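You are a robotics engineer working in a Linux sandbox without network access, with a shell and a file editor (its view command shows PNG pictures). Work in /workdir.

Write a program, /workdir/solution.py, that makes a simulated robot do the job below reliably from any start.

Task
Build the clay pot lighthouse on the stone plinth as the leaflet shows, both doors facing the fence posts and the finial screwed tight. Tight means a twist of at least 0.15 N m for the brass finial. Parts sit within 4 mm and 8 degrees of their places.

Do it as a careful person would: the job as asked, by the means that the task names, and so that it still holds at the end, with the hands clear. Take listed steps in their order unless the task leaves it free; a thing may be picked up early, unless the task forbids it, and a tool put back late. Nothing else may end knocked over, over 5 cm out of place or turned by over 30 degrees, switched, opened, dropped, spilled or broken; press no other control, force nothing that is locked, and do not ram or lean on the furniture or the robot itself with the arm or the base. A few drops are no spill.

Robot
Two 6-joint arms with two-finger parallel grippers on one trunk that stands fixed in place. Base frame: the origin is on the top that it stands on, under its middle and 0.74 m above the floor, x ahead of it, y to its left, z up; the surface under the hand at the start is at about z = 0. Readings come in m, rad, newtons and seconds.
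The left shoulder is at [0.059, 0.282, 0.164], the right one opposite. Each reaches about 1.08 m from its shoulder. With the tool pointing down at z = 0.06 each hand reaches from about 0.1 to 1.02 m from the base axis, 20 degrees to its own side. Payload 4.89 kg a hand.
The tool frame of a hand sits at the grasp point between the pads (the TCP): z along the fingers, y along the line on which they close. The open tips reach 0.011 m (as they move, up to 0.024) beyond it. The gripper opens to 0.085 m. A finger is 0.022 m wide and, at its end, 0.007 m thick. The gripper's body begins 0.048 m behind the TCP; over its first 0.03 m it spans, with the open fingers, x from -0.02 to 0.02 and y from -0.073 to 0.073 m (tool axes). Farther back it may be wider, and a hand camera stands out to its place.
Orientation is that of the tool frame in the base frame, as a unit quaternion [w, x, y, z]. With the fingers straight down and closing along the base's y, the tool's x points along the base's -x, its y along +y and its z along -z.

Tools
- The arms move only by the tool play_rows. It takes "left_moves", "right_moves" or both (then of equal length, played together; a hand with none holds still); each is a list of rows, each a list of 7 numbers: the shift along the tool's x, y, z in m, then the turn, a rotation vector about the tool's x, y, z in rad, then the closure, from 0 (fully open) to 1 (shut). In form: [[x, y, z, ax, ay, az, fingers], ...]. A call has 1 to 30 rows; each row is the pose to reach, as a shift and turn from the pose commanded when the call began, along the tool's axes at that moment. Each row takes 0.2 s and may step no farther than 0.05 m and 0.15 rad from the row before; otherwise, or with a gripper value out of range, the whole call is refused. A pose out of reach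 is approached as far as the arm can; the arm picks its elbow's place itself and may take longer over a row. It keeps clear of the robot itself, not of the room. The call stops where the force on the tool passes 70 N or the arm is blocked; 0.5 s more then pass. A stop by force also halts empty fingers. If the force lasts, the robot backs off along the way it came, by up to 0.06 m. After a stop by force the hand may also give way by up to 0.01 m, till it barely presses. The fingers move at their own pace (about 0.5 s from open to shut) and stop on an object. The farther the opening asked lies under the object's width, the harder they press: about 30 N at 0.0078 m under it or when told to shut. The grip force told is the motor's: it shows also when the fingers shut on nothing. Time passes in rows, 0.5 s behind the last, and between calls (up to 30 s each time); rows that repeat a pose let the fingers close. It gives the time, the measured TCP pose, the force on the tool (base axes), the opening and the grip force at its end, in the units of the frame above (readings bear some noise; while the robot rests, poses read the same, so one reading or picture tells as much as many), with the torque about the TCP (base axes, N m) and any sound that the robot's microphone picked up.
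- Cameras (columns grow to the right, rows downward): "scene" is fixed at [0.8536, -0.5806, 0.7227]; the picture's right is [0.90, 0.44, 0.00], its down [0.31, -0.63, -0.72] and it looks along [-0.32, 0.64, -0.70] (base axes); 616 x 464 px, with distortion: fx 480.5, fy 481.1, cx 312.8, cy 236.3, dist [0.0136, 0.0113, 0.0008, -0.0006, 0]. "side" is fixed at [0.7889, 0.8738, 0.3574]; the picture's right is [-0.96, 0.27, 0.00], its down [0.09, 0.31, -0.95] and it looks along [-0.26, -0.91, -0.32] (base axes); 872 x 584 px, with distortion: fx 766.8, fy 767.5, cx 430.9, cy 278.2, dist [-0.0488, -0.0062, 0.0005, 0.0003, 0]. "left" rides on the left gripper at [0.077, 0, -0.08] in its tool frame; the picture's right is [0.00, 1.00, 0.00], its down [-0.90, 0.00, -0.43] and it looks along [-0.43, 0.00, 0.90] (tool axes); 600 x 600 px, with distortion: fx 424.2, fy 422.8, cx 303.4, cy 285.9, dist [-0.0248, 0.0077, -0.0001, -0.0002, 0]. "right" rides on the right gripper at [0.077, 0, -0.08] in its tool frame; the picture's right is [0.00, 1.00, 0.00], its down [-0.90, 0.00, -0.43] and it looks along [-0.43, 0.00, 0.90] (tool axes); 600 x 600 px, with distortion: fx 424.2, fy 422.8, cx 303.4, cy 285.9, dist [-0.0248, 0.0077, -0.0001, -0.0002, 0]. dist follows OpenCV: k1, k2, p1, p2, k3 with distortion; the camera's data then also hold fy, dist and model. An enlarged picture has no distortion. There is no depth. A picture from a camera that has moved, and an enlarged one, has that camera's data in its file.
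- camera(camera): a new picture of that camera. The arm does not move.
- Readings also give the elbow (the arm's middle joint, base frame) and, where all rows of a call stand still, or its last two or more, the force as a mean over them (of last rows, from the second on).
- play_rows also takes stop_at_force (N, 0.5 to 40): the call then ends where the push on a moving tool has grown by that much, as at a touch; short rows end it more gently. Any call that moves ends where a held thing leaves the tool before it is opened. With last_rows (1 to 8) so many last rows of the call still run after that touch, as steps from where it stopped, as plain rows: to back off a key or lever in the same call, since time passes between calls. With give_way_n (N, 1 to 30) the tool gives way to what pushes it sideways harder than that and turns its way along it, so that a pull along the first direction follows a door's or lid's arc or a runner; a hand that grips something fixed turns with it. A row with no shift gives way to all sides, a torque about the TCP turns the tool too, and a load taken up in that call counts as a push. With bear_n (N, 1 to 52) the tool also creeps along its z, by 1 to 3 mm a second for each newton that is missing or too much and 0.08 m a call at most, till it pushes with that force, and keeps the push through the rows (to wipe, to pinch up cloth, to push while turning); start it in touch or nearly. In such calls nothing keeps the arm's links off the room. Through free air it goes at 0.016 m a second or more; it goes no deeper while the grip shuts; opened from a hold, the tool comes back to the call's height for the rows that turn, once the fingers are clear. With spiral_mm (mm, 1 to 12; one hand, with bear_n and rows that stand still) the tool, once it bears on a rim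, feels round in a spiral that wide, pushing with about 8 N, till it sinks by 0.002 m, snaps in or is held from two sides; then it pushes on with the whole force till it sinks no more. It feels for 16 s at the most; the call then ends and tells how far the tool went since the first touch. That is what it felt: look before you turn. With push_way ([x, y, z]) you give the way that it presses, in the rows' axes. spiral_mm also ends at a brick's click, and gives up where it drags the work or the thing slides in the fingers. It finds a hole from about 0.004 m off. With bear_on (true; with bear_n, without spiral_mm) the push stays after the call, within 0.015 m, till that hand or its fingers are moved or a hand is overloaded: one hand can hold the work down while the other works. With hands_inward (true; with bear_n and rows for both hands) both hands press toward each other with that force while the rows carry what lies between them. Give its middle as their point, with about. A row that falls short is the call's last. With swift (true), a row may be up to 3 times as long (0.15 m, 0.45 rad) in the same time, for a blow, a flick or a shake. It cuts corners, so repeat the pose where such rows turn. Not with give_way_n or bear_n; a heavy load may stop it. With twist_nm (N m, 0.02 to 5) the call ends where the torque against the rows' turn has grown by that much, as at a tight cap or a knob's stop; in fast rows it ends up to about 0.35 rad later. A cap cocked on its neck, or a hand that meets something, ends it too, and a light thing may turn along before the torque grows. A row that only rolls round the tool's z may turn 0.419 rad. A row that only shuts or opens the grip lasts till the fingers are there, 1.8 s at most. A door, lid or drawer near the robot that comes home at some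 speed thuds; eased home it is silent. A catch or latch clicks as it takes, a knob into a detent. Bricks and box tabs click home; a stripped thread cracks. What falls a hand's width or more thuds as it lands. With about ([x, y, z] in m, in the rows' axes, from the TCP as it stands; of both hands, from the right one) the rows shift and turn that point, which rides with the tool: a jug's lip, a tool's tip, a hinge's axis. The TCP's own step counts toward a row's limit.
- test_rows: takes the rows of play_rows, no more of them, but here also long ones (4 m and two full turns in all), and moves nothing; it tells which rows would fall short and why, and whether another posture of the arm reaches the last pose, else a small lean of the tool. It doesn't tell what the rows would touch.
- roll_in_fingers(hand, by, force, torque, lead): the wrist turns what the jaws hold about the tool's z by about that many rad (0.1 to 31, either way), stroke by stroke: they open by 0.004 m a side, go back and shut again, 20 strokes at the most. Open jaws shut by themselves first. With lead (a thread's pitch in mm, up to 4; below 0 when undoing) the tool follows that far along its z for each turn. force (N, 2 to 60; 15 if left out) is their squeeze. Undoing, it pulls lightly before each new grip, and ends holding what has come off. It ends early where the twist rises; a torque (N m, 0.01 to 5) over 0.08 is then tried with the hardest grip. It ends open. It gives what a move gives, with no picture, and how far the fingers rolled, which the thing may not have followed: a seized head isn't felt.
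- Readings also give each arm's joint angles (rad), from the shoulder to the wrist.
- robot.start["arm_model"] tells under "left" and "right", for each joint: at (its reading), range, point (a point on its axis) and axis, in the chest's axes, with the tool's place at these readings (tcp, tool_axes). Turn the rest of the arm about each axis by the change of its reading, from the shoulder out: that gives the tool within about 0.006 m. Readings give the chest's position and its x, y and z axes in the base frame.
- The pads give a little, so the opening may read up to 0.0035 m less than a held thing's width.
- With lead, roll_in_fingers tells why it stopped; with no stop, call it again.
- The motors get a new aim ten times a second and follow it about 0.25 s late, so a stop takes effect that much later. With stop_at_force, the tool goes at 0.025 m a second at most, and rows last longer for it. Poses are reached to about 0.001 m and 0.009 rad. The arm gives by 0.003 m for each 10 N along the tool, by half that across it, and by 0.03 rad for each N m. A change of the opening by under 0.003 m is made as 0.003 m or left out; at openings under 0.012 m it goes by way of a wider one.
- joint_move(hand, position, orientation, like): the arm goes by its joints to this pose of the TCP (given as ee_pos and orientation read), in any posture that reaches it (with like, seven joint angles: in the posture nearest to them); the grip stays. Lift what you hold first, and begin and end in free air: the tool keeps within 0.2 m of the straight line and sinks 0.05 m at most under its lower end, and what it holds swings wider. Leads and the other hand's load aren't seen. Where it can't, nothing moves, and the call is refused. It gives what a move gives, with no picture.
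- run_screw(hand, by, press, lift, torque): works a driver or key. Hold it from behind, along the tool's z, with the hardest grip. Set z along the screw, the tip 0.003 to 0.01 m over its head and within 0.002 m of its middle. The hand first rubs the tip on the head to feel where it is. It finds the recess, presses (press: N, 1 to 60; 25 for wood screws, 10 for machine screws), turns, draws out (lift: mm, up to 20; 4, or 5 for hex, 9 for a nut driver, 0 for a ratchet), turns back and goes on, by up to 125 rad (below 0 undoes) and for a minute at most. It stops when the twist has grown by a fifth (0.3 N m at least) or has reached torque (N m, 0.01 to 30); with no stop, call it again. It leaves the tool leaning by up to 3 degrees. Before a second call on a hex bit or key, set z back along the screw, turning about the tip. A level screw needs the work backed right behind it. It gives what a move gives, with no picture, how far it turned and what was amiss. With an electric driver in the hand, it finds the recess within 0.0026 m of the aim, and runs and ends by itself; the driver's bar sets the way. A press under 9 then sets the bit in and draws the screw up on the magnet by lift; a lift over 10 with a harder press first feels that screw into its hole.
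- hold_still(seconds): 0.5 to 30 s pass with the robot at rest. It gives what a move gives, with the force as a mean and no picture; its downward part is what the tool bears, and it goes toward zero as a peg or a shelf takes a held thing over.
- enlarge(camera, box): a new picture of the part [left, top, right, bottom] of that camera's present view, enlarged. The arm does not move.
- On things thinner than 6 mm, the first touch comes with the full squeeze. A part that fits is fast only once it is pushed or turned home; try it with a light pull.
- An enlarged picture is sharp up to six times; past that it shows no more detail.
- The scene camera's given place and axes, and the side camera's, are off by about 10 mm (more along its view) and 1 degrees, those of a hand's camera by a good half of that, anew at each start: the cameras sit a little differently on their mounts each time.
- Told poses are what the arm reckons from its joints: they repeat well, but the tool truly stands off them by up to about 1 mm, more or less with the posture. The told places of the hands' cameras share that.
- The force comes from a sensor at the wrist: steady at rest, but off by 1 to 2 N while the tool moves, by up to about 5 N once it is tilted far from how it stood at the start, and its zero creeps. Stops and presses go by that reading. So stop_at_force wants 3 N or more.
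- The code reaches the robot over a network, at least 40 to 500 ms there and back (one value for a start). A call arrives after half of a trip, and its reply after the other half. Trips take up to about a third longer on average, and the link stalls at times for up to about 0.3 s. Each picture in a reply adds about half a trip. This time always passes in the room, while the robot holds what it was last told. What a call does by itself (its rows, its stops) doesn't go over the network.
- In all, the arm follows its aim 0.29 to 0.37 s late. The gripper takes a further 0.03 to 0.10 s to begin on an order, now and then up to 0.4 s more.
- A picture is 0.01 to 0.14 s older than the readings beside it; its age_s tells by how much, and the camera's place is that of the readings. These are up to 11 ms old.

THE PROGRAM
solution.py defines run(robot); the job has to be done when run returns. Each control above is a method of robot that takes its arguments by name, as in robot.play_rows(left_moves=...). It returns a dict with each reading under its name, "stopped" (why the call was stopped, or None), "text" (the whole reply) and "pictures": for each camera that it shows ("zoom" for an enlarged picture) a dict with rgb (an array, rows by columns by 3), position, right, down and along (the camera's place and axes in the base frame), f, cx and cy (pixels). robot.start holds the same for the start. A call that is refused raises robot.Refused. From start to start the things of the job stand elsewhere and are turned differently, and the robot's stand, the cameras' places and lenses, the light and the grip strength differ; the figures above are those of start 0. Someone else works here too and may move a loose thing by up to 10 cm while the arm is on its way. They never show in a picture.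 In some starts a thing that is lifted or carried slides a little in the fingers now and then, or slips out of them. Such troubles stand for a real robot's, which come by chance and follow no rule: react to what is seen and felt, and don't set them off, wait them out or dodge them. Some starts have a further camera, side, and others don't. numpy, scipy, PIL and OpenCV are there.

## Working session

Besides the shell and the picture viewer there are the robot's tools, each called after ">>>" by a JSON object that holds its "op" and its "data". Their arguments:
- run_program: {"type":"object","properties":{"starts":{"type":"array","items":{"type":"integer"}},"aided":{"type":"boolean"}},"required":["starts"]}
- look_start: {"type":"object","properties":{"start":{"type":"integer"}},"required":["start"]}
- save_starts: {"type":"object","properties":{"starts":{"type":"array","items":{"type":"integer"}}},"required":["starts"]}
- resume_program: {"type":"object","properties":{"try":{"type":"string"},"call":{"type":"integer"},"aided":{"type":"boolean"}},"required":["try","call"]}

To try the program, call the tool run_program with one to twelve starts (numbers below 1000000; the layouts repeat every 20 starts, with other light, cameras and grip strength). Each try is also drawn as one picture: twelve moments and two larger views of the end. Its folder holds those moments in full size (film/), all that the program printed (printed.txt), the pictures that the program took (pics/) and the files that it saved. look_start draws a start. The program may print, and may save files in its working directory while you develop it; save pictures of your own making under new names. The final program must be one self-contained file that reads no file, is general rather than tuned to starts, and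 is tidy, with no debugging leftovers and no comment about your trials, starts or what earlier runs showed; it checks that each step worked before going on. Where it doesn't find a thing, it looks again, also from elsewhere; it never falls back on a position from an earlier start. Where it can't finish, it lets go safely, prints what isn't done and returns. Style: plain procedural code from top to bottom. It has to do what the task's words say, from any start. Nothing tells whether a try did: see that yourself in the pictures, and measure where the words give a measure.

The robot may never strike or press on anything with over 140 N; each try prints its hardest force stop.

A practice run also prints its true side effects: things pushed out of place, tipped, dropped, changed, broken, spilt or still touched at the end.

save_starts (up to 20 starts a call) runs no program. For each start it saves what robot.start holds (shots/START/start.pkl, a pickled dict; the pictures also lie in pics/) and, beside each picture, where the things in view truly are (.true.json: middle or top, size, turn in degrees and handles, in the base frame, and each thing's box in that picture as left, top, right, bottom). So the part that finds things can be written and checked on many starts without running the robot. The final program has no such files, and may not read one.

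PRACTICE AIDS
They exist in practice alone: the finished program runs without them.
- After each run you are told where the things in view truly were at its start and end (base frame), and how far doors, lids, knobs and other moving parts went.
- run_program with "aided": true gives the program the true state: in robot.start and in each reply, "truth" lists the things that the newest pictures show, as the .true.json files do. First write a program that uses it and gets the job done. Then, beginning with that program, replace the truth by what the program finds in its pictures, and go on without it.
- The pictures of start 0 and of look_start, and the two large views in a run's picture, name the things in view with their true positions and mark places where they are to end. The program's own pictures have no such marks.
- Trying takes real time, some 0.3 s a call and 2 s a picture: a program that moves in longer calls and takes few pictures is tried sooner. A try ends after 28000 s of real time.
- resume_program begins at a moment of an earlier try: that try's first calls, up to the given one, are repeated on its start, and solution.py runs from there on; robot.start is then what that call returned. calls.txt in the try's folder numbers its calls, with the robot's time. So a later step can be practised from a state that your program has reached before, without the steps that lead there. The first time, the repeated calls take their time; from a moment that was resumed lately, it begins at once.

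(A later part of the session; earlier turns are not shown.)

```bash
cd /workdir && sed -n 1,520p dev/m.py
```

```text
def refit(views, part, reaches=(0.005, 0.003, 0.002, 0.0012)):
    stiffness = ties(0.002, 0.004, 0.0002) if part.get("flat") else ties(0.05, 0.004, 0.0015)
    return fit_part(views, part, stiffness, reaches, trust=0.7)


def settle(views, part):
    """Sets a part that stands on one of its ends flat on the wood or stone under it."""
    kind, middle = KINDS[part["kind"]], centre(part)
    angle, foot = np.pi * (lean(part) > np.pi / 2), middle[2] - kind["height"] / 2
    level = DECK if on_deck(middle) else BOARD_TOP * (foot > BOARD_TOP / 2)
    if abs(lean(part) - angle) < min(0.003 / kind["radius"], 0.25) and abs(level - foot) < 0.005:
        flat = resting(part["kind"], np.r_[middle[:2], level], angle, yaw_of(part["R"]))
        return refit(views, dict(part, **flat, flat=True))
    axis = part["R"][:, 2]
    across = unit(np.cross(axis, UP))
    return dict(part, R=np.c_[np.cross(across, axis), across, axis], flat=False)


def stands(part):
    return lean(part) < 0.01


# ---------------------------------------------------------------- the arms

HANDS = ("right", "left")
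SHOULDER = np.array([0.06, -0.42, 0.164])
UPPER_ARM, FOREARM, WRIST_ASIDE, WRIST_LINK, HAND_LENGTH = 0.425, 0.392, 0.134, 0.1, 0.242
JOINT_LOW, JOINT_HIGH = np.array([[-0.8, -1.2, 0.3, -1.0, 0.3, -2.98], [2.2, 1.6, 2.75, 4.6, 2.84, 2.98]])
HAND_BALLS = np.vstack([[(0, y, z, 0.024) for y in (-0.02, 0, 0.02) for z in (-0.072, -0.095)],
                        chain((0, 0, -0.125, 0.042), (0, 0, -0.19, 0.044), 4),
                        [(-0.04, 0, -0.082, 0.02), (-0.04, 0, -0.105, 0.02), (0.05, 0, -0.11, 0.02)],
                        [(0.08, y, -0.093, 0.03) for y in (-0.006, 0.006)]])
UPPER_BALLS = 20
ROLLS = np.arange(24) * np.pi / 12
PATIENCE = 6


def mirror(hand):
    return np.array([1, 1 if hand == "right" else -1, 1])


def other_hand(hand):
    return HANDS[hand == "right"]


def dot(a, b):
    return (a * b).sum(-1)


def hand_axes(roll, tilt):
    """Fingers down, tilted so that the camera is on the upper side, and rolled about the vertical."""
    return turn(np.multiply.outer(roll, UP)) @ turn([0, np.pi + tilt, 0])


def joints_for(hand, p, R):
    """The six joint angles for poses of the TCP; NaN where the arm can't take the pose."""
    x, z = R[..., 0] * mirror(hand), R[..., 2] * mirror(hand)
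    wrist = p * mirror(hand) - HAND_LENGTH * z - SHOULDER
    with np.errstate(invalid="ignore"):
        swing = np.arctan2(wrist[..., 1], wrist[..., 0]) - np.arcsin(
            WRIST_ASIDE / np.hypot(wrist[..., 0], wrist[..., 1]))
        out = np.stack([np.cos(swing), np.sin(swing), 0 * swing], -1)
        side = np.cross(UP, out)
        link = unit(np.cross(z, side))
        far, high = dot(wrist - WRIST_LINK * link, out), (wrist - WRIST_LINK * link)[..., 2]
        bend = np.arccos((far ** 2 + high ** 2 - UPPER_ARM ** 2 - FOREARM ** 2) / (2 * UPPER_ARM * FOREARM))
        lift = np.arctan2(far, high) - np.arctan2(FOREARM * np.sin(bend), UPPER_ARM + FOREARM * np.cos(bend))
        return np.stack([swing, lift, bend, lift + bend + np.arctan2(link[..., 2], dot(link, out)),
                         np.arccos(dot(z, side)), np.arctan2(dot(np.cross(x, link), z), -dot(link, x))], -1)


def arm_shape(hand, q):
    """The TCP, the tool's axes and the balls that fill the arm (shoulder first), for joint angles."""
    swing, lift, bend, nod, wave, roll = np.moveaxis(q[..., None], -2, 0)
    out = np.cos(swing) * [1, 0, 0] + np.sin(swing) * [0, 1, 0]
    side = np.cross(UP, out)
    upper, fore, link = (np.sin(a) * out + np.cos(a) * UP for a in (lift, lift + bend, lift + bend + np.pi / 2 - nod))
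    elbow = SHOULDER + UPPER_ARM * upper
    first = elbow + FOREARM * fore + WRIST_ASIDE * side
    second = first + WRIST_LINK * link
    z = np.cos(wave) * side + np.sin(wave) * np.cross(side, link)
    x = np.sin(roll) * np.cross(link, z) - np.cos(roll) * link
    root = SHOULDER + 0.138 * side
    limbs = [(root - 0.07 * side, root + 0.02 * side, 0.06, 3), (root + 0.045 * upper, root, 0.084, 1),
             (root + 0.1 * upper, root + 0.4 * upper, 0.045, UPPER_BALLS - 4),
             (elbow + 0.14 * side, elbow + 0.02 * side, 0.06, 3),
             (elbow, elbow + FOREARM * fore, 0.048, 9), (first - 0.15 * side, first, 0.048, 4),
             (first - 0.015 * link, second, 0.048, 3), (second - 0.015 * z, second + 0.03 * z, 0.046, 2)]
    middles = np.concatenate([np.linspace(a, b, count, axis=-2) for a, b, _, count in limbs], -2) * mirror(hand)
    radii = np.concatenate([np.full(count, radius) for _, _, radius, count in limbs])
    p, x, z = (v * mirror(hand) for v in (second + HAND_LENGTH * z, x, z))
    return p, np.stack([x, np.cross(z, x), z], -1), (middles, radii)


# ---------------------------------------------------------------- what is in the way


@functools.cache
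def surface(kind, step=0.003):
    profile = KINDS[kind]["profile"]
    points = []
    for a, b in zip(profile, profile[1:]):
        for r, z in np.linspace(a, b, 1 + int(np.linalg.norm(b - a) / step), endpoint=False):
            angle = np.linspace(0, 2 * np.pi, 2 + int(2 * np.pi * r / step), endpoint=False)
            points.append(np.c_[r * np.cos(angle), r * np.sin(angle), z + 0 * angle])
    return np.vstack(points)


def leaflet_points():
    sheet = grid(-LEAFLET_LENGTH, 0.004, -LEAFLET_HALF, LEAFLET_HALF + 0.004, 0.008, 0.004).reshape(-1, 3)
    sheet = np.vstack([sheet[:, ::-1] * [1, 1, -1] @ SHEET.T, sheet[sheet[:, 0] > -0.2]])
    return STATE["leaflet"]["p"] + sheet @ STATE["leaflet"]["R"].T


def rag_points(wanted):
    """The rag as a dome, but for its hem round a wanted part that lies on it."""
    rag = STATE["rag"]
    spread = ((rag - rag.mean(0)) ** 2).sum(1)
    top = 0.11 * np.sqrt(np.clip(1 - spread / (2 * spread.mean()), 0.03, 1))
    points = np.vstack([np.c_[rag[:, :2], share * top] for share in (0.25, 0.5, 0.75, 1)])
    if wanted and rag_gap(centre(wanted)) < KINDS[wanted["kind"]]["radius"] + 0.004:
        away = points - centre(wanted)
        points = points[np.hypot(away[:, 0], away[:, 1]) > 0.05 + np.maximum(away[:, 2], 0)]
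    return points


def obstacles(wanted=None):
    """All that stands on the bench but a wanted part, as a tree of points."""
    things, points = [part for part in STATE["loose"] + STATE["built"] if part is not wanted], [-UP]
    if STATE["plinth"]:
        things += pegs(STATE["plinth"]["right"])
        points += [leaflet_points()] + ([rag_points(wanted)] if len(STATE["rag"]) else [])
    points += [part["p"] + surface(part["kind"]) @ part["R"].T for part in things]
    return cKDTree(np.vstack(points), balanced_tree=False, compact_nodes=False)


def slab_gap(points):
    """Distance to the bench, the boards and the plinth."""
    gap = points[..., 2]
    for slab in STATE["boards"] + [dict(plinth, half=PLINTH_HALF, top=DECK) for plinth in STATE["plinth"].values()]:
        out = np.maximum(abs((points - slab["p"]) @ slab["R"])[..., :2] - slab["half"], 0)
        gap = np.minimum(gap, np.sqrt(dot(out, out) + np.maximum(points[..., 2] - slab["top"], 0) ** 2))
    return gap


def leaflet_gaps(hand):
    """How near the upper arm comes to the leaflet on leaning forward, by its swing and lift.

    A light brush from behind only shifts the stand a little, but the arm must not bear down on it."""
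    swings, lifts = (np.arange(low - 0.1, high + 0.12, 0.02) for low, high in zip(JOINT_LOW[:2], JOINT_HIGH))
    q = np.pad(np.dstack(np.meshgrid(swings, lifts, indexing="ij")), ((0, 0), (0, 0), (0, 4)))
    middles, radii = arm_shape(hand, q)[2]
    local = (middles[..., :UPPER_BALLS, :] - STATE["leaflet"]["p"]) @ STATE["leaflet"]["R"] @ SHEET
    beyond = local - np.clip(local, [-0.002, -LEAFLET_HALF, 0], [0, LEAFLET_HALF, LEAFLET_LENGTH])
    gaps = (np.linalg.norm(beyond, axis=-1) - radii[:UPPER_BALLS]).min(-1)
    gaps += 8 * np.minimum(gaps, 0) * ramp(lifts, 0.6, 0.1)
    return RegularGridInterpolator((swings, lifts), np.minimum.accumulate(gaps, axis=1))


def bulk(p, R, arm):
    """A few big balls round an arm and its hand."""
    hand = carried(p, R, np.array([[0, 0, -0.04, 0.08], [0.03, 0, -0.11, 0.085], [0, 0, -0.18, 0.05]]))
    return np.concatenate([arm[0][..., ::2, :], hand[0]], -2), np.r_[arm[1][::2] + 0.01, hand[1]]


def ball_gap(one, other):
    between = np.linalg.norm(one[0][..., :, None, :] - other[0][..., None, :, :], axis=-1)
    return (between - one[1][:, None] - other[1]).min((-1, -2))


def leeway(hand, q, width, scene, load=None):
    """The room left for the fingers, the hand, the arm and the joints, each as a multiple of what
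    is barely comfortable. It is below 0 where a posture can't be had."""
    room = np.full(q.shape[:-1] + (5,), -1e3)
    spare = np.nan_to_num(np.minimum(q - JOINT_LOW, JOINT_HIGH - q).min(-1), nan=-1)
    fits = spare > -0.07
    p, R, arm = arm_shape(hand, q[fits])
    tips = finger_balls(width)
    if load:
        points = load["p"] + surface(load["kind"], 0.009) @ load["R"].T
        tips = np.vstack([tips, np.c_[points, np.full(len(points), 0.002)]])
    groups = [carried(p, R, tips), carried(p, R, HAND_BALLS), (arm[0][:, UPPER_BALLS:], arm[1][UPPER_BALLS:])]
    gaps = [(np.minimum(scene.query(middles, distance_upper_bound=far)[0], far) - radii).min(-1)
            for (middles, radii), far in zip(groups, (0.05, 0.09, 0.14))]
    floors = [(slab_gap(middles) - radii).min(-1) for middles, radii in groups]
    other = other_hand(hand)
    idle = ball_gap(bulk(p, R, arm), bulk(*arm_shape(other, STATE["idle"][other])))
    own = ball_gap((groups[1][0], groups[1][1] + 0.01), (arm[0][:, :32], arm[1][:32]))
    leaflet = STATE["leaflet gaps"][hand](q[fits][:, :2]) if STATE["plinth"] else np.ones(len(p))
    room[fits] = np.stack([np.minimum((gaps[0] - 0.001) / 0.004, floors[0] / 0.0003),
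                           np.minimum((gaps[1] - 0.003) / 0.008, (floors[1] - 0.001) / 0.003),
                           (np.min([gaps[2], floors[2], own, idle - 0.01], 0) - 0.008) / 0.02,
                           (spare[fits] + 0.01) / 0.08,
                           1 / np.interp(leaflet, [-0.018, -0.017, 0, 0.004, 0.012], [-1, 40, 5, 1, 0.01])], -1)
    return room


def crossing(hand, p):
    """A cost for reaching over to the other hand's side."""
    return 10 * np.maximum(p[..., 1] * mirror(hand)[1] - 0.12, 0)


def crowding(room):
    return np.where((room > 0).all(-1), (1 / np.maximum(room, 1e-3)).sum(-1), np.inf)


# ---------------------------------------------------------------- moving


class Trouble(Exception):
    """Something didn't go as planned."""


def call(name, **arguments):
    robot = STATE["robot"]
    try:
        reply = getattr(robot, name)(**arguments)
    except robot.Refused as refusal:
        raise Trouble(f"{name} was refused: {refusal}") from None
    if "left_ee_pos" in reply:
        STATE["reply"] = reply
    if "hand" in arguments:
        STATE["aim"][arguments["hand"]] = pose(arguments["hand"])
    trace(name, arguments, reply)  # DEV
    return reply


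def reading(hand, name):
    return np.array(STATE["reply"][f"{hand}_{name}"], float)


def pose(hand):
    return reading(hand, "ee_pos"), Rotation.from_quat(np.roll(reading(hand, "orientation"), -1)).as_matrix()


def joints(hand):
    return np.delete(reading(hand, "joint angles"), 2)


def check_hold(hand, stopped):
    if "left the tool" in str(stopped):
        call("hold_still", seconds=1)
    held = STATE["held"]
    if held and reading(hand, "width") < held["width"] / 2:
        STATE.update(held=None, last=pose(hand)[0])
        raise Trouble(f"the {held['kind']} slipped out of the fingers")


def play(hand, places, axes, touching=False, **options):
    """Takes the TCP through these poses; gives False where a touch or a block stopped it.

    Rows count from the commanded pose, which is kept as "aim". In free air the aim is drawn
    toward the measured pose, which takes out the arm's steady error."""
    closure = float(np.clip(1 - STATE["opening"][hand] / OPEN, 0, 1))
    for first in range(0, len(places), 20):
        (p0, R0), poses = STATE["aim"][hand], list(zip(places, axes))[first:first + 20]
        rows = [[*map(float, (p - p0) @ R0), *map(float, rotvec(R0.T @ R)), closure] for p, R in poses]
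        stopped = call("play_rows", **{f"{hand}_moves": rows}, **options)["stopped"]
        (p, R), (p1, R1) = poses[-1], pose(hand)
        short = np.linalg.norm(p1 - p) > 0.01
        share = 1 if stopped or short else 0 if touching else 0.5
        STATE["aim"][hand] = p + share * (p1 - p), turn(share * rotvec(R1 @ R.T)) @ R
        check_hold(hand, stopped)
        if stopped:
            return False
        if short:
            raise Trouble("the arm fell short")
    return True


def slide(hand, p, R, step=0.02, **options):
    """A straight move; gives False where a touch stopped it."""
    p0, R0 = STATE["aim"][hand]
    spin = rotvec(R @ R0.T)
    count = int(max(np.linalg.norm(p - p0) / step, np.linalg.norm(spin) / 0.1)) + 1
    share = np.arange(1, count + 1)[:, None] / count
    return play(hand, p0 + share * (p - p0), turn(share * spin) @ R0, **options)


def rise(hand, height, step=0.015, **options):
    p, R = STATE["aim"][hand]
    return slide(hand, p + height * UP, R, step, **options)


def set_fingers(hand, opening):
    STATE["opening"][hand] = opening
    rise(hand, 0, touching=True)


def find_route(hand, start, end, scene):
    """The best way between two poses: up to some level, across by the joints, and down."""
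    best, width = (np.inf, None), max(STATE["opening"][hand], float(reading(hand, "width")))
    middle = STATE["plinth"]["right"]["p"] if STATE["plinth"] else np.zeros(3)
    for level in (0, 0.13, 0.19, 0.25, 0.31, 0.37, 0.43):
        up, down = (joints_for(hand, np.linspace(p, np.r_[p[:2], max(p[2], level)], 2 + int(
            max(level - p[2], 0) / 0.012)), R[None]) for p, R in (start, end))
        if np.isnan(up).any() or np.isnan(down).any():
            continue
        legs = [up, np.linspace(up[-1], down[-1], 2 + int(abs(down[-1] - up[-1]).max() / 0.03)), down[::-1]]
        q = np.vstack(legs)
        room = leeway(hand, q, width, scene, STATE["held"])
        room -= np.minimum(room[0] - 0.3, 0)
        across = arm_shape(hand, legs[1])[0] - middle
        beside_rod = (np.hypot(across[:, 0], across[:, 1]) < 0.18) & (across[:, 2] < 0.25) & (not STATE["built"])
        cost = 0.012 * len(q) + 0.1 * beside_rod.sum() + crowding(room.min(0) / 2) + crowding(room / 2).mean()
        if cost < best[0] and abs(np.diff(q, axis=0)).max() < 0.3:
            best = (cost, legs)
    return best[1]


def park_pose(hand):
    """High up and out of the other hand's way, with the plinth in the camera's view."""
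    return np.array([0.27, -0.29, 0.56]) * mirror(hand), hand_axes(mirror(hand)[1], 0)


def go(hand, p, R):
    """Moves through free air to a pose, round all that is known to stand there."""
    use(hand)
    scene = obstacles()
    legs = find_route(hand, pose(hand), (p, R), scene)
    stops = [(np.array(place) * mirror(hand), hand_axes(roll * mirror(hand)[1], 0))
             for roll in (0.0, 2.0, -1.5) for place in ((0.52, -0.25, 0.4), (0.56, 0.0, 0.36), (0.58, 0.2, 0.2))]
    while legs is None:
        if not stops:
            raise Trouble("there is no free way")
        stop = stops.pop(0)
        halves = find_route(hand, pose(hand), stop, scene), find_route(hand, stop, (p, R), scene)
        legs = None if None in halves else halves[0] + halves[1]
    rows = []
    for q in legs:
        places, axes, _ = arm_shape(hand, q)
        effort = np.max([np.linalg.norm(np.diff(places, axis=0), axis=1) / 0.038,
                         np.linalg.norm(rotvec(axes[1:] @ np.swapaxes(axes[:-1], 1, 2)), axis=1) / 0.12,
                         abs(np.diff(q, axis=0)).max(1) / 0.2], 0)
        if effort.sum() > 1e-3:
            count = int(effort.sum()) + 1
            marks = np.r_[np.arange(1, count), count - 0.3, count] / count * effort.sum()
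            rows.append(np.stack([np.interp(marks, np.r_[0, effort.cumsum()], angles) for angles in q.T], 1))
    q = np.vstack([legs[0][:1]] + rows)
    if not play(hand, *arm_shape(hand, q[1:])[:2]):
        STATE["failed"] += [STATE["trying"]] * PATIENCE
        slide(hand, *arm_shape(hand, q[max(abs(q - joints(hand)).sum(1).argmin() - 2, 0)])[:2])
        raise Trouble("the arm was stopped on its way")


def park(hand):
    if np.linalg.norm(pose(hand)[0] - park_pose(hand)[0]) > 0.005:
        go(hand, *park_pose(hand))
    STATE["idle"][hand] = joints_for(hand, *pose(hand))


def use(hand):
    """Parks the other hand before this one goes to work."""
    if STATE["busy"] not in (None, hand):
        park(STATE["busy"])
    STATE["busy"] = hand


def unfold(hand):
    """Brings an arm that begins with its shoulder turned back into the usual posture."""
    if abs(joints(hand) - joints_for(hand, *pose(hand))).max() < 0.3:
        return
    home = joints_for(hand, np.array([0.35, -0.29, 0.49]) * mirror(hand), hand_axes(0.0, 0))
    for q in np.linspace(joints(hand), home, 9)[1:]:
        p, R, _ = arm_shape(hand, q)
        try:
            call("joint_move", hand=hand, position=p.tolist(), like=np.insert(q, 2, 0).tolist(),
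                 orientation=np.roll(Rotation.from_matrix(R).as_quat(), 1).tolist())
        except Trouble:
            continue


# ---------------------------------------------------------------- looking

SURVEY = [(0.35, 0.27, 0.52, 33), (0.39, 0.33, 0.47, 12), (0.49, 0.3, 0.47, 0), (0.54, 0.16, 0.45, 0),
          (0.44, 0.2, 0.5, 18), (0.48, 0.07, 0.49, 20)]
SURVEY_SHIFTS = [(0, 0, 0), (-0.04, 0.04, -0.04), (0, -0.04, -0.07)]
BENCH = (0.14, 0.78, -0.6, 0.72)
DOORS, REVERSIBLE = ("white pot", "cottage pot"), ("spacer", "bead")


def held_part():
    p, R = pose(STATE["busy"])
    return dict(kind=STATE["held"]["kind"], p=p + R @ STATE["held"]["p"], R=R @ STATE["held"]["R"])


def snap(hand):
    other = other_hand(hand)
    p, R, arm = arm_shape(other, joints(other))
    gripper = carried(p, R, np.vstack([finger_balls(float(reading(other, "width"))), HAND_BALLS]))
    picture = call("camera", camera=hand)["pictures"][hand]
    view = make_view(picture, hand, pose(hand)[0], float(reading(hand, "width")),
                     np.vstack([np.c_[arm], np.c_[gripper]]), STATE["built"] + ([held_part()] if STATE["held"] else []))
    keep(view)  # DEV
    return view


def overview(hand, shift):
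    """Pictures of this hand's half of the bench from above."""
    views = []
    STATE["opening"][hand] = OPEN
    for x, y, z, tilt in SURVEY:
        R = hand_axes(0.0, np.radians(tilt))
        go(hand, np.array([x, -y, z]) * mirror(hand) + [0, 0.04, 0] + shift - R @ CAMERA_PLACE, R)
        views.append(snap(hand))
    return views


def measure_plinth(hand, views):
    """Looks down on the plinth from three sides, and learns its place and the camera's mount.

    Also notes how it looks from the hand's parking place."""
    _, middle, yaw = max((spot_plinth(view) for view in views[-2:]), key=lambda sighting: sighting[0])
    above = np.r_[(middle + turn_z(yaw) @ ROD)[:2], 0.33]
    close = []
    for roll in np.radians([-90, 150, 30]) * mirror(hand)[1]:
        go(hand, above, hand_axes(roll, 0))
        close.append(snap(hand))
    plinth = calibrate(views[2:] + close)
    park(hand)
    if plinth["score"] > 0.5:
        watched = STATE["watched"][hand] = fit_stand([snap(hand)], plinth, (5, 3, 2, 2))
        log("plinth", hand, plinth["p"] * 1000, np.degrees(yaw_of(plinth["R"])), plinth["score"], STATE["mount"][hand] * 1000, "parked", (watched["p"] - plinth["p"]) * 1000, watched["score"])  # DEV
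        plinth["score"] = min(plinth["score"], watched["score"] + 0.1) * (plinth_shift(plinth, watched) < 0.008)
    return plinth


def plinth_shift(old, new):
    """How far the plinth's corners go between two poses, at the most."""
    return np.linalg.norm(new["p"] - old["p"]) + np.hypot(*PLINTH_HALF) * abs(yaw_of(new["R"] @ old["R"].T))


def move_plinth(old, new):
    spin, middle = new["R"] @ old["R"].T, old["p"]
    for thing in [*STATE["built"], *STATE["plinth"].values(), *STATE["watched"].values()]:
        thing.update(p=new["p"] + spin @ (thing["p"] - middle), R=spin @ thing["R"])


def track_plinth(view):
    """Follows the plinth, which may creep under a push, where a close view shows enough of it."""
    old = STATE["plinth"][view["hand"]]
    new = fit_stand([view], old, (6, 4, 3, 2, 2))
    log("track", (new["p"] - old["p"]) * 1000, "%.2f %.2f" % (np.degrees(yaw_of(new["R"] @ old["R"].T)), new["score"]))  # DEV
    if new["score"] > 0.85:
        move_plinth(old, new)


def plinth_has_moved():
    """Looks at the plinth with the parked hand's camera, and takes note if it stands elsewhere now."""
    view = snap(other_hand(STATE["busy"]))
    old = STATE["watched"][view["hand"]]
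    new = fit_stand([view], old, (4, 3, 2))
    log("watch", (new["p"] - old["p"]) * 1000, "%.2f %.2f" % (np.degrees(yaw_of(new["R"] @ old["R"].T)), new["score"]))  # DEV
    if new["score"] < 0.8:
        _, middle, yaw = spot_plinth(view, yaw_of(old["R"]) + np.radians(np.arange(-60, 61, 4)))
        far = fit_stand([dict(view, screens=[])], dict(p=middle * [1, 1, 0], R=turn_z(yaw)), (7, 5, 3, 2, 2))
        log("WATCH", (far["p"] - old["p"]) * 1000, "%.2f %.2f" % (np.degrees(yaw_of(far["R"] @ old["R"].T)), far["score"]))  # DEV
        new = best_scored([new, far])
    if new["score"] < 0.6 or plinth_shift(old, new) < 0.005:
        return False
    print("The plinth has been moved.")
    move_plinth(old, new)
    return True


def look_at(point, toward, distance=0.22):
    """A picture of a point, from as near the given direction as there is room for."""
    R = np.vstack([hand_axes(ROLLS, np.radians(tilt)) for tilt in (-20, 0, 20)])
    along = R @ CAMERA_AXES[:, 2]
    scene, choices = obstacles(), []
    for hand in HANDS:
        for far in (distance, distance + 0.07, distance + 0.14):
            p = point - far * along - R @ CAMERA_PLACE
            q = joints_for(hand, p, R)
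            cost = (crowding(leeway(hand, q, OPEN, scene) / 3) + 20 * (1 + along @ unit(toward)) + 12 * far
                    + 0.3 * abs(np.nan_to_num(q - joints(hand))).max(1) + (hand != STATE["busy"]) + crossing(hand, p))
            choices += [(cost[k], hand, p[k], R[k]) for k in np.argsort(cost)[:2] if cost[k] < np.inf]
    for _, hand, p, R in sorted(choices, key=lambda choice: choice[0])[:5]:
        STATE["opening"][hand] = OPEN
        try:
            go(hand, p, R)
        except Trouble:
            continue
        return snap(hand)
    raise Trouble("there is no room to look")


def learn_door(pot, views):
    """Turns the pot's own x to its door; looks round the pot where the door doesn't show."""
    for _ in range(5):
        bearing, seen = find_door(views, pot) if views else (0, False)
        if seen:
            pot.update(R=pot["R"] @ turn_z(bearing), door=True)
            return
        views = views + [look_at(centre(pot), pot["R"] @ turn_z(bearing)[:, 0] + UP)]
    forget(pot)
    raise Trouble(f"the door of the {pot['kind']} doesn't show")


def forget(part):
    STATE.update(loose=[other for other in STATE["loose"] if other is not part], last=part["p"])


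def confirm(part, views):
    """Measures a part anew; where it isn't there any more, it is struck from the loose ones."""
    seen = refit(views[-1:], part)
    if seen["score"] > 0.45 and len(views) > 1:
        seen = refit(views, seen)
    log("confirm", part["kind"], (centre(seen) - centre(part)) * 1000, "lean %.1f score %.2f" % (np.degrees(lean(seen)), seen["score"]))  # DEV
    if seen["score"] < 0.5 or np.linalg.norm(centre(seen) - centre(part)) > 0.008:
        forget(part)
        raise Trouble(f"the {part['kind']} isn't where it was")
    part.update(seen)


def flipped(part):
    return posed(part["kind"], centre(part), part["R"] * [1, -1, -1])
```

```bash
cd /workdir && sed -n 520,880p dev/m.py
```

```text
def likeness(views, part):
    """How well a pose agrees with the views, when it may shift a little in each of them."""
    shifted = [dict(part, p=part["p"] + shift * part["R"][:, 2]) for shift in np.linspace(-0.003, 0.003, 5)]
    return np.mean([max(refit([view], guess, (0.002, 0.0012, 0.0008, 0.0008))["score"] for guess in shifted)
                    for view in views])


def examine(part):
    """Looks closely at a part from two sides, and makes sure how it lies and which of its ends is which."""
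    aside, views = unit(np.cross(part["R"][:, 2] + [0.1, 0, 0], UP)), []
    for slant in (1, 0.4) if part["kind"] in DISCS else (0.4, 0.15):
        views += [look_at(centre(part), UP + side * slant * aside, distance=0.19) for side in (-1, 1)]
        seen = refit(views, dict(part, flat=False))
        other = best_scored(refit(views, best_fit(views, part["kind"], centre(part), fallen)) for fallen in (0, 1))
        log("examine", part["kind"], *("%s lean %.0f score %.2f;" % (centre(x) * 1000, np.degrees(lean(x)), x["score"]) for x in (seen, other)))  # DEV
        part.update(other if other["score"] > seen["score"] + 0.03 else seen, flat=False)
        confirm(part, views)
        lead = likeness(views, part) - likeness(views, flipped(part)) if LYING < lean(part) < 2 else 1
        log("ends %.2f" % lead)  # DEV
        if lead < 0:
            part.update(refit(views, flipped(part)))
        if abs(lead) > 0.1 or part["kind"] in REVERSIBLE:
            break
    part.update(settle(views, part), sure=True, door=False)


def missing_kinds():
    kinds = list(ORDER)
    for part in STATE["loose"] + STATE["built"]:
        kinds.remove(part["kind"])
    return kinds


def take_stock(views, area=BENCH, undisturbed=False):
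    """Adds the missing parts that these views show to the loose ones."""
    known = STATE["loose"] + STATE["built"] + pegs(STATE["plinth"]["right"])
    for part in find_parts(views, missing_kinds(), known, area):
        part = settle(views, part)
        part.update(door=False, sure=undisturbed and stands(part))
        if part["kind"] in DOORS and part["sure"]:
            bearing, seen = find_door(views, part)
            part.update(R=part["R"] @ turn_z(bearing), door=seen)
        STATE["loose"].append(part)
        log("found", part["kind"], centre(part) * 1000, "lean %.1f score %.2f" % (np.degrees(lean(part)), part["score"]), part["flat"], part.get("door"))  # DEV


def search_bench():
    """Looks over the whole bench again, from new places, while parts are missing."""
    for shift in SURVEY_SHIFTS[1:]:
        if missing_kinds():
            take_stock([view for hand in (STATE["busy"], other_hand(STATE["busy"])) for view in overview(hand, shift)])


def search_near(point):
    """Looks for the missing parts round a point, then everywhere."""
    point = np.r_[point[:2], 0.02]
    views = [look_at(point, turn_z(angle) @ [1, 0, 3], distance=0.34) for angle in np.radians([60, 180, 300])]
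    take_stock(views, (point[0] - 0.18, point[0] + 0.18, point[1] - 0.18, point[1] + 0.18))
    search_bench()


def survey():
    """Finds the plinth, the furniture and the parts."""
    for hand in HANDS:
        unfold(hand)
    STATE["idle"] = {hand: joints_for(hand, *pose(hand)) for hand in HANDS}
    park("left")
    wide, plinths = {}, {hand: dict(score=0.0) for hand in HANDS}
    for shift, least, hand in ((*round_, hand) for round_ in zip(SURVEY_SHIFTS, (0.85, 0.8, 0.55)) for hand in HANDS):
        wide[hand] = overview(hand, shift)
        STATE["wood"][hand] = wood_colour(wide[hand])
        plinths[hand] = measure_plinth(hand, wide[hand])
        if all(plinth["score"] > least for plinth in plinths.values()) and plinth_shift(*plinths.values()) < 0.008:
            break
    else:
        raise Trouble("the plinth wasn't found")
    views = wide["right"] + wide["left"]
    for view in views:
        mask_robot(view)
    map_bench(views, plinths["right"])
    STATE.update({"plinth": plinths, "leaflet gaps": {hand: leaflet_gaps(hand) for hand in HANDS}})
    log("leaflet", STATE["leaflet"]["p"] * 1000, np.degrees(rotvec(STATE["leaflet"]["R"])), STATE["leaflet"]["score"])  # DEV
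    take_stock(views, undisturbed=True)
    search_bench()


# ---------------------------------------------------------------- planning

# Grips: the hand's tilt from the part's axis (degrees), the height at which the fingers' middle
# line meets that axis and how far the tips go past it (mm), and how little the grip is liked.
# Tilts of 90 degrees and more are for parts that have fallen over.
DISCS = ("saucer", "lantern roof", "cottage roof")
GRIPS = {
    "spacer": [(0, 26, 12, 0), (20, 26, 12, 0.2), (-20, 26, 12, 0.4), (40, 24, 12, 0.2), (60, 23, 12, 0.2),
               (65, 27, 10, 0.5), (60, 20, 3, 2), (70, 20, 4, 2), (90, 18, 7, 1)],
    "bead": [(0, 24, 12, 0), (20, 24, 10, 0.5), (-20, 24, 10, 0.7), (60, 18, 6, 3), (70, 18, 7, 3), (90, 13, 9, 1)],
    "finial": [(0, 14, 11, 0), (25, 17, 10, 2), (-25, 17, 10, 2), (60, 14, 4, 3), (70, 14, 5, 3),
               (90, 8, 8, 1), (-90, 8, 8, 1)],
    "post": [(0, 37, 12, 0), (20, 37, 10, 0.5), (-20, 37, 10, 0.7), (40, 39, 9, 1), (60, 33, 0, 2), (70, 33, 2, 2),
             (50, 28, -1, 3), (-50, 28, -1, 3), (90, 22, 5, 1), (-90, 22, 5, 1)],
    **dict.fromkeys(DISCS, [
        (0, 14, 12, 0), (20, 25.1, 20.6, 1.5), (-20, 25.1, 20.6, 1.5), (35, 18.8, 12.8, 2.5), (-35, 18.8, 12.8, 2.5),
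        (90, 4, 9, 2), (-90, 4, 9, 2), (-100, 4, 4, 2), (115, 4, 5, 2), (-120, 1, 4, 2), (150, 4, 4, 1),
        (-150, 4, 4, 1), (180, 4, 5, 1)]),
    **{kind: [(tilt, 1000 * KINDS[kind]["height"] - below, 12, dislike) for tilt, below, dislike in
              ((0, 10, 0), (20, 10, 0.2), (-20, 10, 0.4), (40, 12, 0.2), (60, 14, 0.2), (68, 14, 0.4))]
       + [(tilt, 6, 10, 2) for tilt in (105, -105, 140, -140)] for kind in KINDS if "pot" in kind}}
SPARE, APPROACH, LIFT = 0.014, 0.04, 0.05
LYING = 0.9
TIPPING = np.radians([55, 70])
NO_PLAN = dict(cost=np.inf)
EASY, DETOUR = 8, 2


def make_grip(kind, tilt, hold, past, dislike):
    """The TCP in the part's frame before any roll, and the width that the pads meet."""
    R = hand_axes(0.0, np.radians(tilt))
    tips = (hold * UP + past * R[:, 2]) / 1000
    pad = tips + grid(-0.011, 0.012, -0.036, 0.001, 0.002, 0).reshape(-1, 3) @ R[:, [0, 2, 1]].T
    skin = surface(kind, 0.001)
    skin = skin[cKDTree(pad[:, ::2]).query(skin[:, ::2], distance_upper_bound=0.0015)[0] < 1]
    width = 2 * skin[:, 1].max()
    return dict(p=tips - tip_reach(width) * R[:, 2], R=R, width=width, tilt=tilt, dislike=dislike)


@functools.cache
def grips(kind):
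    return [make_grip(kind, *grip) for grip in GRIPS[kind]]


def grip_pose(part, grip, roll):
    R = part["R"] @ turn(np.multiply.outer(roll, UP))
    return part["p"] + R @ grip["p"], R @ grip["R"]


def standoff(p, R):
    return p - 0.06 * R[..., 2] + 0.05 * UP, R


def cheapest(plans):
    return min([NO_PLAN, *plans], key=lambda plan: plan["cost"])


def access(hand, part, grip, scene):
    """For each roll, how crowded it is to have the hand on a part there: coming or going open,
    and raising or lowering it shut."""
    p, R = grip_pose(part, grip, ROLLS)
    cost, level = np.full(len(ROLLS), np.inf), (abs(R[:, 2, 1]) < 0.35) & (R[:, 2, 2] < -0.25)
    if level.any():
        p, R = p[level], R[level]
        back = p - APPROACH * R[..., 2]
        way = [np.linspace(standoff(p, R)[0], back, 3)[:2], np.linspace(back, p, 4),
               np.linspace(p, p + part.get("clear", LIFT) * UP, 5)]
        q = joints_for(hand, np.concatenate(way), R[None])
        room = np.minimum(leeway(hand, q[:6], grip["width"] + SPARE, scene).min(0),
                          leeway(hand, q[6:], grip["width"], scene).min(0))
        smooth = abs(np.diff(q, axis=0)).max((0, 2)) < 0.7
        cost[level] = np.where(smooth, crowding(room), np.inf) + grip["dislike"] / 2 + crossing(hand, p) / 2
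    return cost


def rated(part, scene):
    """A part's pose with the cost of having each hand on it, by each grip and roll."""
    costs = np.full((len(HANDS), len(grips(part["kind"])), len(ROLLS)), np.inf)
    for (h, hand), (g, grip) in itertools.product(enumerate(HANDS), enumerate(grips(part["kind"]))):
        failures = STATE["failed"].count((hand, grip["tilt"]))
        if failures < PATIENCE and not (part.get("screw") and grip["tilt"]):
            costs[h, g] = access(hand, part, grip, scene) + failures / 2 + 0.15 * (hand != STATE["busy"])
    return dict(part, costs=costs)


def plan_move(start, end, yaw=None):
    """The best hand, grip and roll between two rated poses. A part with a door keeps the given yaw there."""
    shifts = ROLLS - ROLLS[:, None]
    cost = start["costs"][..., None] + end["costs"][..., None, :]
    cost += 0.1 * abs(np.angle(np.exp(1j * (shifts - yaw_of(start["R"] @ end["R"].T)))))
    if yaw is not None:
        cost[..., np.cos(shifts - yaw) < 0.99] = np.inf
    h, g, take, put = np.unravel_index(cost.argmin(), cost.shape)
    return dict(cost=cost.min(), hand=HANDS[h], grip=grips(start["kind"])[g], roll=ROLLS[take], yaw=shifts[take, put],
                goal=dict(end, door=yaw is not None))


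def free_spots(part, count):
    """Roomy places on the bare bench, well apart from each other."""
    radius = max(KINDS[part["kind"]]["radius"], KINDS[part["kind"]]["height"] * 0.6 * (lean(part) > LYING))
    points = STATE["bench"] * [1, 1, 0]
    bare = cv2.morphologyEx(STATE["bare"].astype(np.uint8), cv2.MORPH_CLOSE, np.ones((3, 3)))
    fine = cv2.distanceTransform(bare, cv2.DIST_L2, 3) * 0.003 > radius + 0.012
    points = points[::4, ::4][fine[::4, ::4]]
    for slab in STATE["boards"] + [dict(STATE["plinth"]["right"], half=PLINTH_HALF)]:
        points = points[(abs((points - slab["p"]) @ slab["R"])[:, :2] - slab["half"]).max(1) > radius + 0.015]
    points = points[(points[:, 0] > 0.28) & (points[:, 0] < 0.65)]
    room = obstacles(part).query(points + 0.02 * UP)[0]
    merit = np.minimum(room, 0.12) - 0.08 * np.linalg.norm(points - part["p"], axis=1)
    chosen = []
    for k in np.argsort(-merit):
        if len(chosen) < count and room[k] > radius + 0.02 and all(
                np.linalg.norm(points[k] - other) > 0.07 for other in chosen):
            chosen.append(points[k])
    return [dict(resting(part["kind"], point), flat=True) for point in chosen]


def fallen_stops(spot):
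    """Other ways to put a part down at a spot: as it may have fallen, or a disc aslant on its edge,
    from where it tips upright."""
    kind = spot["kind"]
    stops = [dict(stop, flat=False) for stop in toppled(kind, spot["p"])]
    if kind in DISCS:
        stops = [stop for stop in stops if lean(stop) > 2]
        for angle, heading in itertools.product(TIPPING, HEADINGS):
            R, edge = turn_z(heading) @ turn([0, angle, 0]), [KINDS[kind]["radius"], 0, 0]
            stops.append(dict(kind=kind, p=spot["p"] + turn_z(heading) @ edge - R @ edge, R=R, ends=spot))
    return stops


def without(part, planner, *arguments):
    """What a planner finds once a part has been taken away."""
    everything = STATE["loose"]
    STATE["loose"] = [other for other in everything if other is not part]
    plan = planner(*arguments)
    STATE["loose"] = everything
    return plan


def plan_stopover(start, goal, scene):
    """A move to a free place from which the goal is easier to reach, in one more move or in two."""
    spots = [rated(spot, scene) for spot in free_spots(start, 6)]
    fallen = [rated(stop, scene) for spot in spots[:3] if lean(start) > LYING for stop in fallen_stops(spot)]
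    for stop in spots + fallen:
        stop["onward"] = plan_move(stop, goal) if stands(stop) or not goal["door"] else NO_PLAN
    ways = [stop for stop in spots + fallen if stop.get("ends", stop)["onward"]["cost"] < np.inf]
    best = NO_PLAN
    for stop in spots + fallen:
        onward = stop.get("ends", stop)["onward"]
        first = plan_move(start, stop, -onward["yaw"] if start["door"] and goal["door"] else None)
        rest = onward["cost"]
        if first["cost"] + 2 * DETOUR < best["cost"] and lean(start) > LYING and "ends" not in stop:
            rest = min([rest] + [plan_move(stop, way)["cost"] + DETOUR + way.get("ends", way)["onward"]["cost"]
                                 for way in ways])
        best = cheapest([best, dict(first, cost=first["cost"] + DETOUR + rest)])
    return best


def plan_step(parts, goal):
    """The best first move for any of these parts toward the goal."""
    direct, detours = [], []
    for part in parts:
        scene = obstacles(part)
        ends = rated(part, scene), rated(goal, scene)
        if part["door"] or not goal["door"]:
            direct.append(dict(plan_move(*ends, 0 if goal["door"] else None), part=part))
        detours.append((part, *ends, scene))
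    plan = cheapest(direct)
    if plan["cost"] > EASY:
        plan = cheapest([plan] + [dict(plan_stopover(*rest), part=part) for part, *rest in detours])
    return plan


def plan_clearing(parts, goal):
    """A move that takes another part out of the way."""
    def distance(other):
        return min(np.hypot(*(other["p"] - thing["p"])[:2]) for thing in parts + [goal])

    others = [other for other in STATE["loose"] if other["kind"] != goal["kind"] and distance(other) < 0.15]
    moves = []
    for other in sorted(others, key=distance)[:4]:
        scene = obstacles(other)
        start = rated(other, scene)
        move = cheapest(plan_move(start, rated(spot, scene)) for spot in free_spots(other, 5))
        if move["cost"] < np.inf:
            gain = min(without(other, plan_step, parts, goal)["cost"], 100 + 1000 * distance(other))
            moves.append(dict(move, cost=move["cost"] + gain, part=other))
    return cheapest(moves)


def choose_move(goal):
    """Plans the next move for a step, looking closer at parts where the plan depends on it."""
    while True:
        parts = [part for part in STATE["loose"] if part["kind"] == goal["kind"]]
        if not parts:
            raise Trouble(f"no {goal['kind']} was found")
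        known = [part for part in parts if part["sure"]]
        if goal["door"] and known and not known[0]["door"] and lean(known[0]) < LYING:
            learn_door(known[0], [])
        plan = plan_step(known, goal)
        if plan["cost"] > EASY and len(known) < len(parts):
            examine(next(part for part in parts if not part["sure"]))
            continue
        for part in parts:
            if plan["cost"] > EASY and part["kind"] in REVERSIBLE and lean(part) > LYING:
                part.update(flipped(part))
                reverse = plan_step([part], goal)
                if reverse["cost"] < plan["cost"]:
                    plan = reverse
                else:
                    part.update(flipped(part))
        if plan["cost"] > 50:
            plan = cheapest([plan, plan_clearing(parts, goal)])
        if plan["cost"] == np.inf:
            raise Trouble(f"there is no room to take the {goal['kind']}")
        return plan


# ---------------------------------------------------------------- taking and setting down

RINGS = [radius * turn_z(2 * np.pi * k / count + 100 * radius)[:, 0]
         for radius, count in ((0, 1), (0.0015, 5), (0.003, 10)) for k in range(count)]
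PITCH, TORQUE, LEAST_TORQUE = 1.25, 0.25, 0.17


def squared(R):
    """A held part's axes in the tool's frame, once the pads have turned it parallel to them."""
    return turn(np.cross(R[:, 2], unit(R[:, 2] * [1, 0, 1]))) @ R


def take(plan):
    """Goes to a part, looking three times on the way in, grips it and lifts it clear."""
    hand, part, grip, roll = (plan[key] for key in ("hand", "part", "grip", "roll"))
    STATE["opening"][hand] = OPEN
    go(hand, *standoff(*grip_pose(part, grip, roll)))
    views = [snap(hand)]
    confirm(part, views)
    STATE["opening"][hand] = grip["width"] + SPARE
    for short, step in ((APPROACH, 0.02), (0, 0.005), (0, 0.002)):
        p, R = grip_pose(part, grip, roll)
        guard = {} if short else dict(stop_at_force=5)
        if not slide(hand, p - short * R[:, 2], R, step, **guard) and np.linalg.norm(pose(hand)[0] - p) > 0.0025:
            forget(part)
            raise Trouble(f"the fingers met something by the {part['kind']}")
        if len(views) < 3:
            views.append(snap(hand))
            confirm(part, views)
    bearing, seen = find_door(views, part) if part["door"] else (0, False)
    log("door", np.degrees(bearing), seen) if part["door"] else None  # DEV
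    set_fingers(hand, 0)
    forget(part)
    width = float(reading(hand, "width"))
    log("gripped", "%.1f %.1f" % (width * 1000, grip["width"] * 1000))  # DEV
    if abs(width - grip["width"]) > 0.006:
        raise Trouble(f"the fingers missed the {part['kind']}")
    p, R = pose(hand)
    axes = squared(R.T @ part["R"] @ turn_z(bearing * seen))
    STATE["held"] = dict(posed(part["kind"], (centre(part) - p) @ R * [1, 0, 1], axes), width=width, door=part["door"],
                         goals=[plan["goal"]], yaw=plan["yaw"], misses=0, on_rod=part.get("clear") == 0)
    STATE["clear"] = p[2] + part.get("clear", LIFT)
    rise(hand, part.get("clear", LIFT), 0.005 if "clear" in part else 0.015, touching=True)


def measure_held(view):
    """Measures how the part sits between the pads; gives False where it can't be made out."""
    view = dict(view, screens=[])
    p, R = view["tool"]
    guess, in_tool = held_part(), np.kron(np.eye(2), R.T)
    tight, loose = (np.diag(1 / np.array(give)) @ in_tool for give in (
        (0.008, 0.012, 0.008, 0.0007, 0.002, 0.0005), (0.03, 0.2, 0.03, 0.006, 0.002, 0.006)))
    part = fit_part([view], guess, tight, (0.002, 0.0015, 0.001, 0.001), trust=0.75)
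    slid = best_scored(fit_part([view], dict(guess, p=guess["p"] - drop * UP), loose,
                                (0.006, 0.004, 0.003, 0.002, 0.001, 0.001), trust=0.75) for drop in (0, 0.005, 0.011))
```

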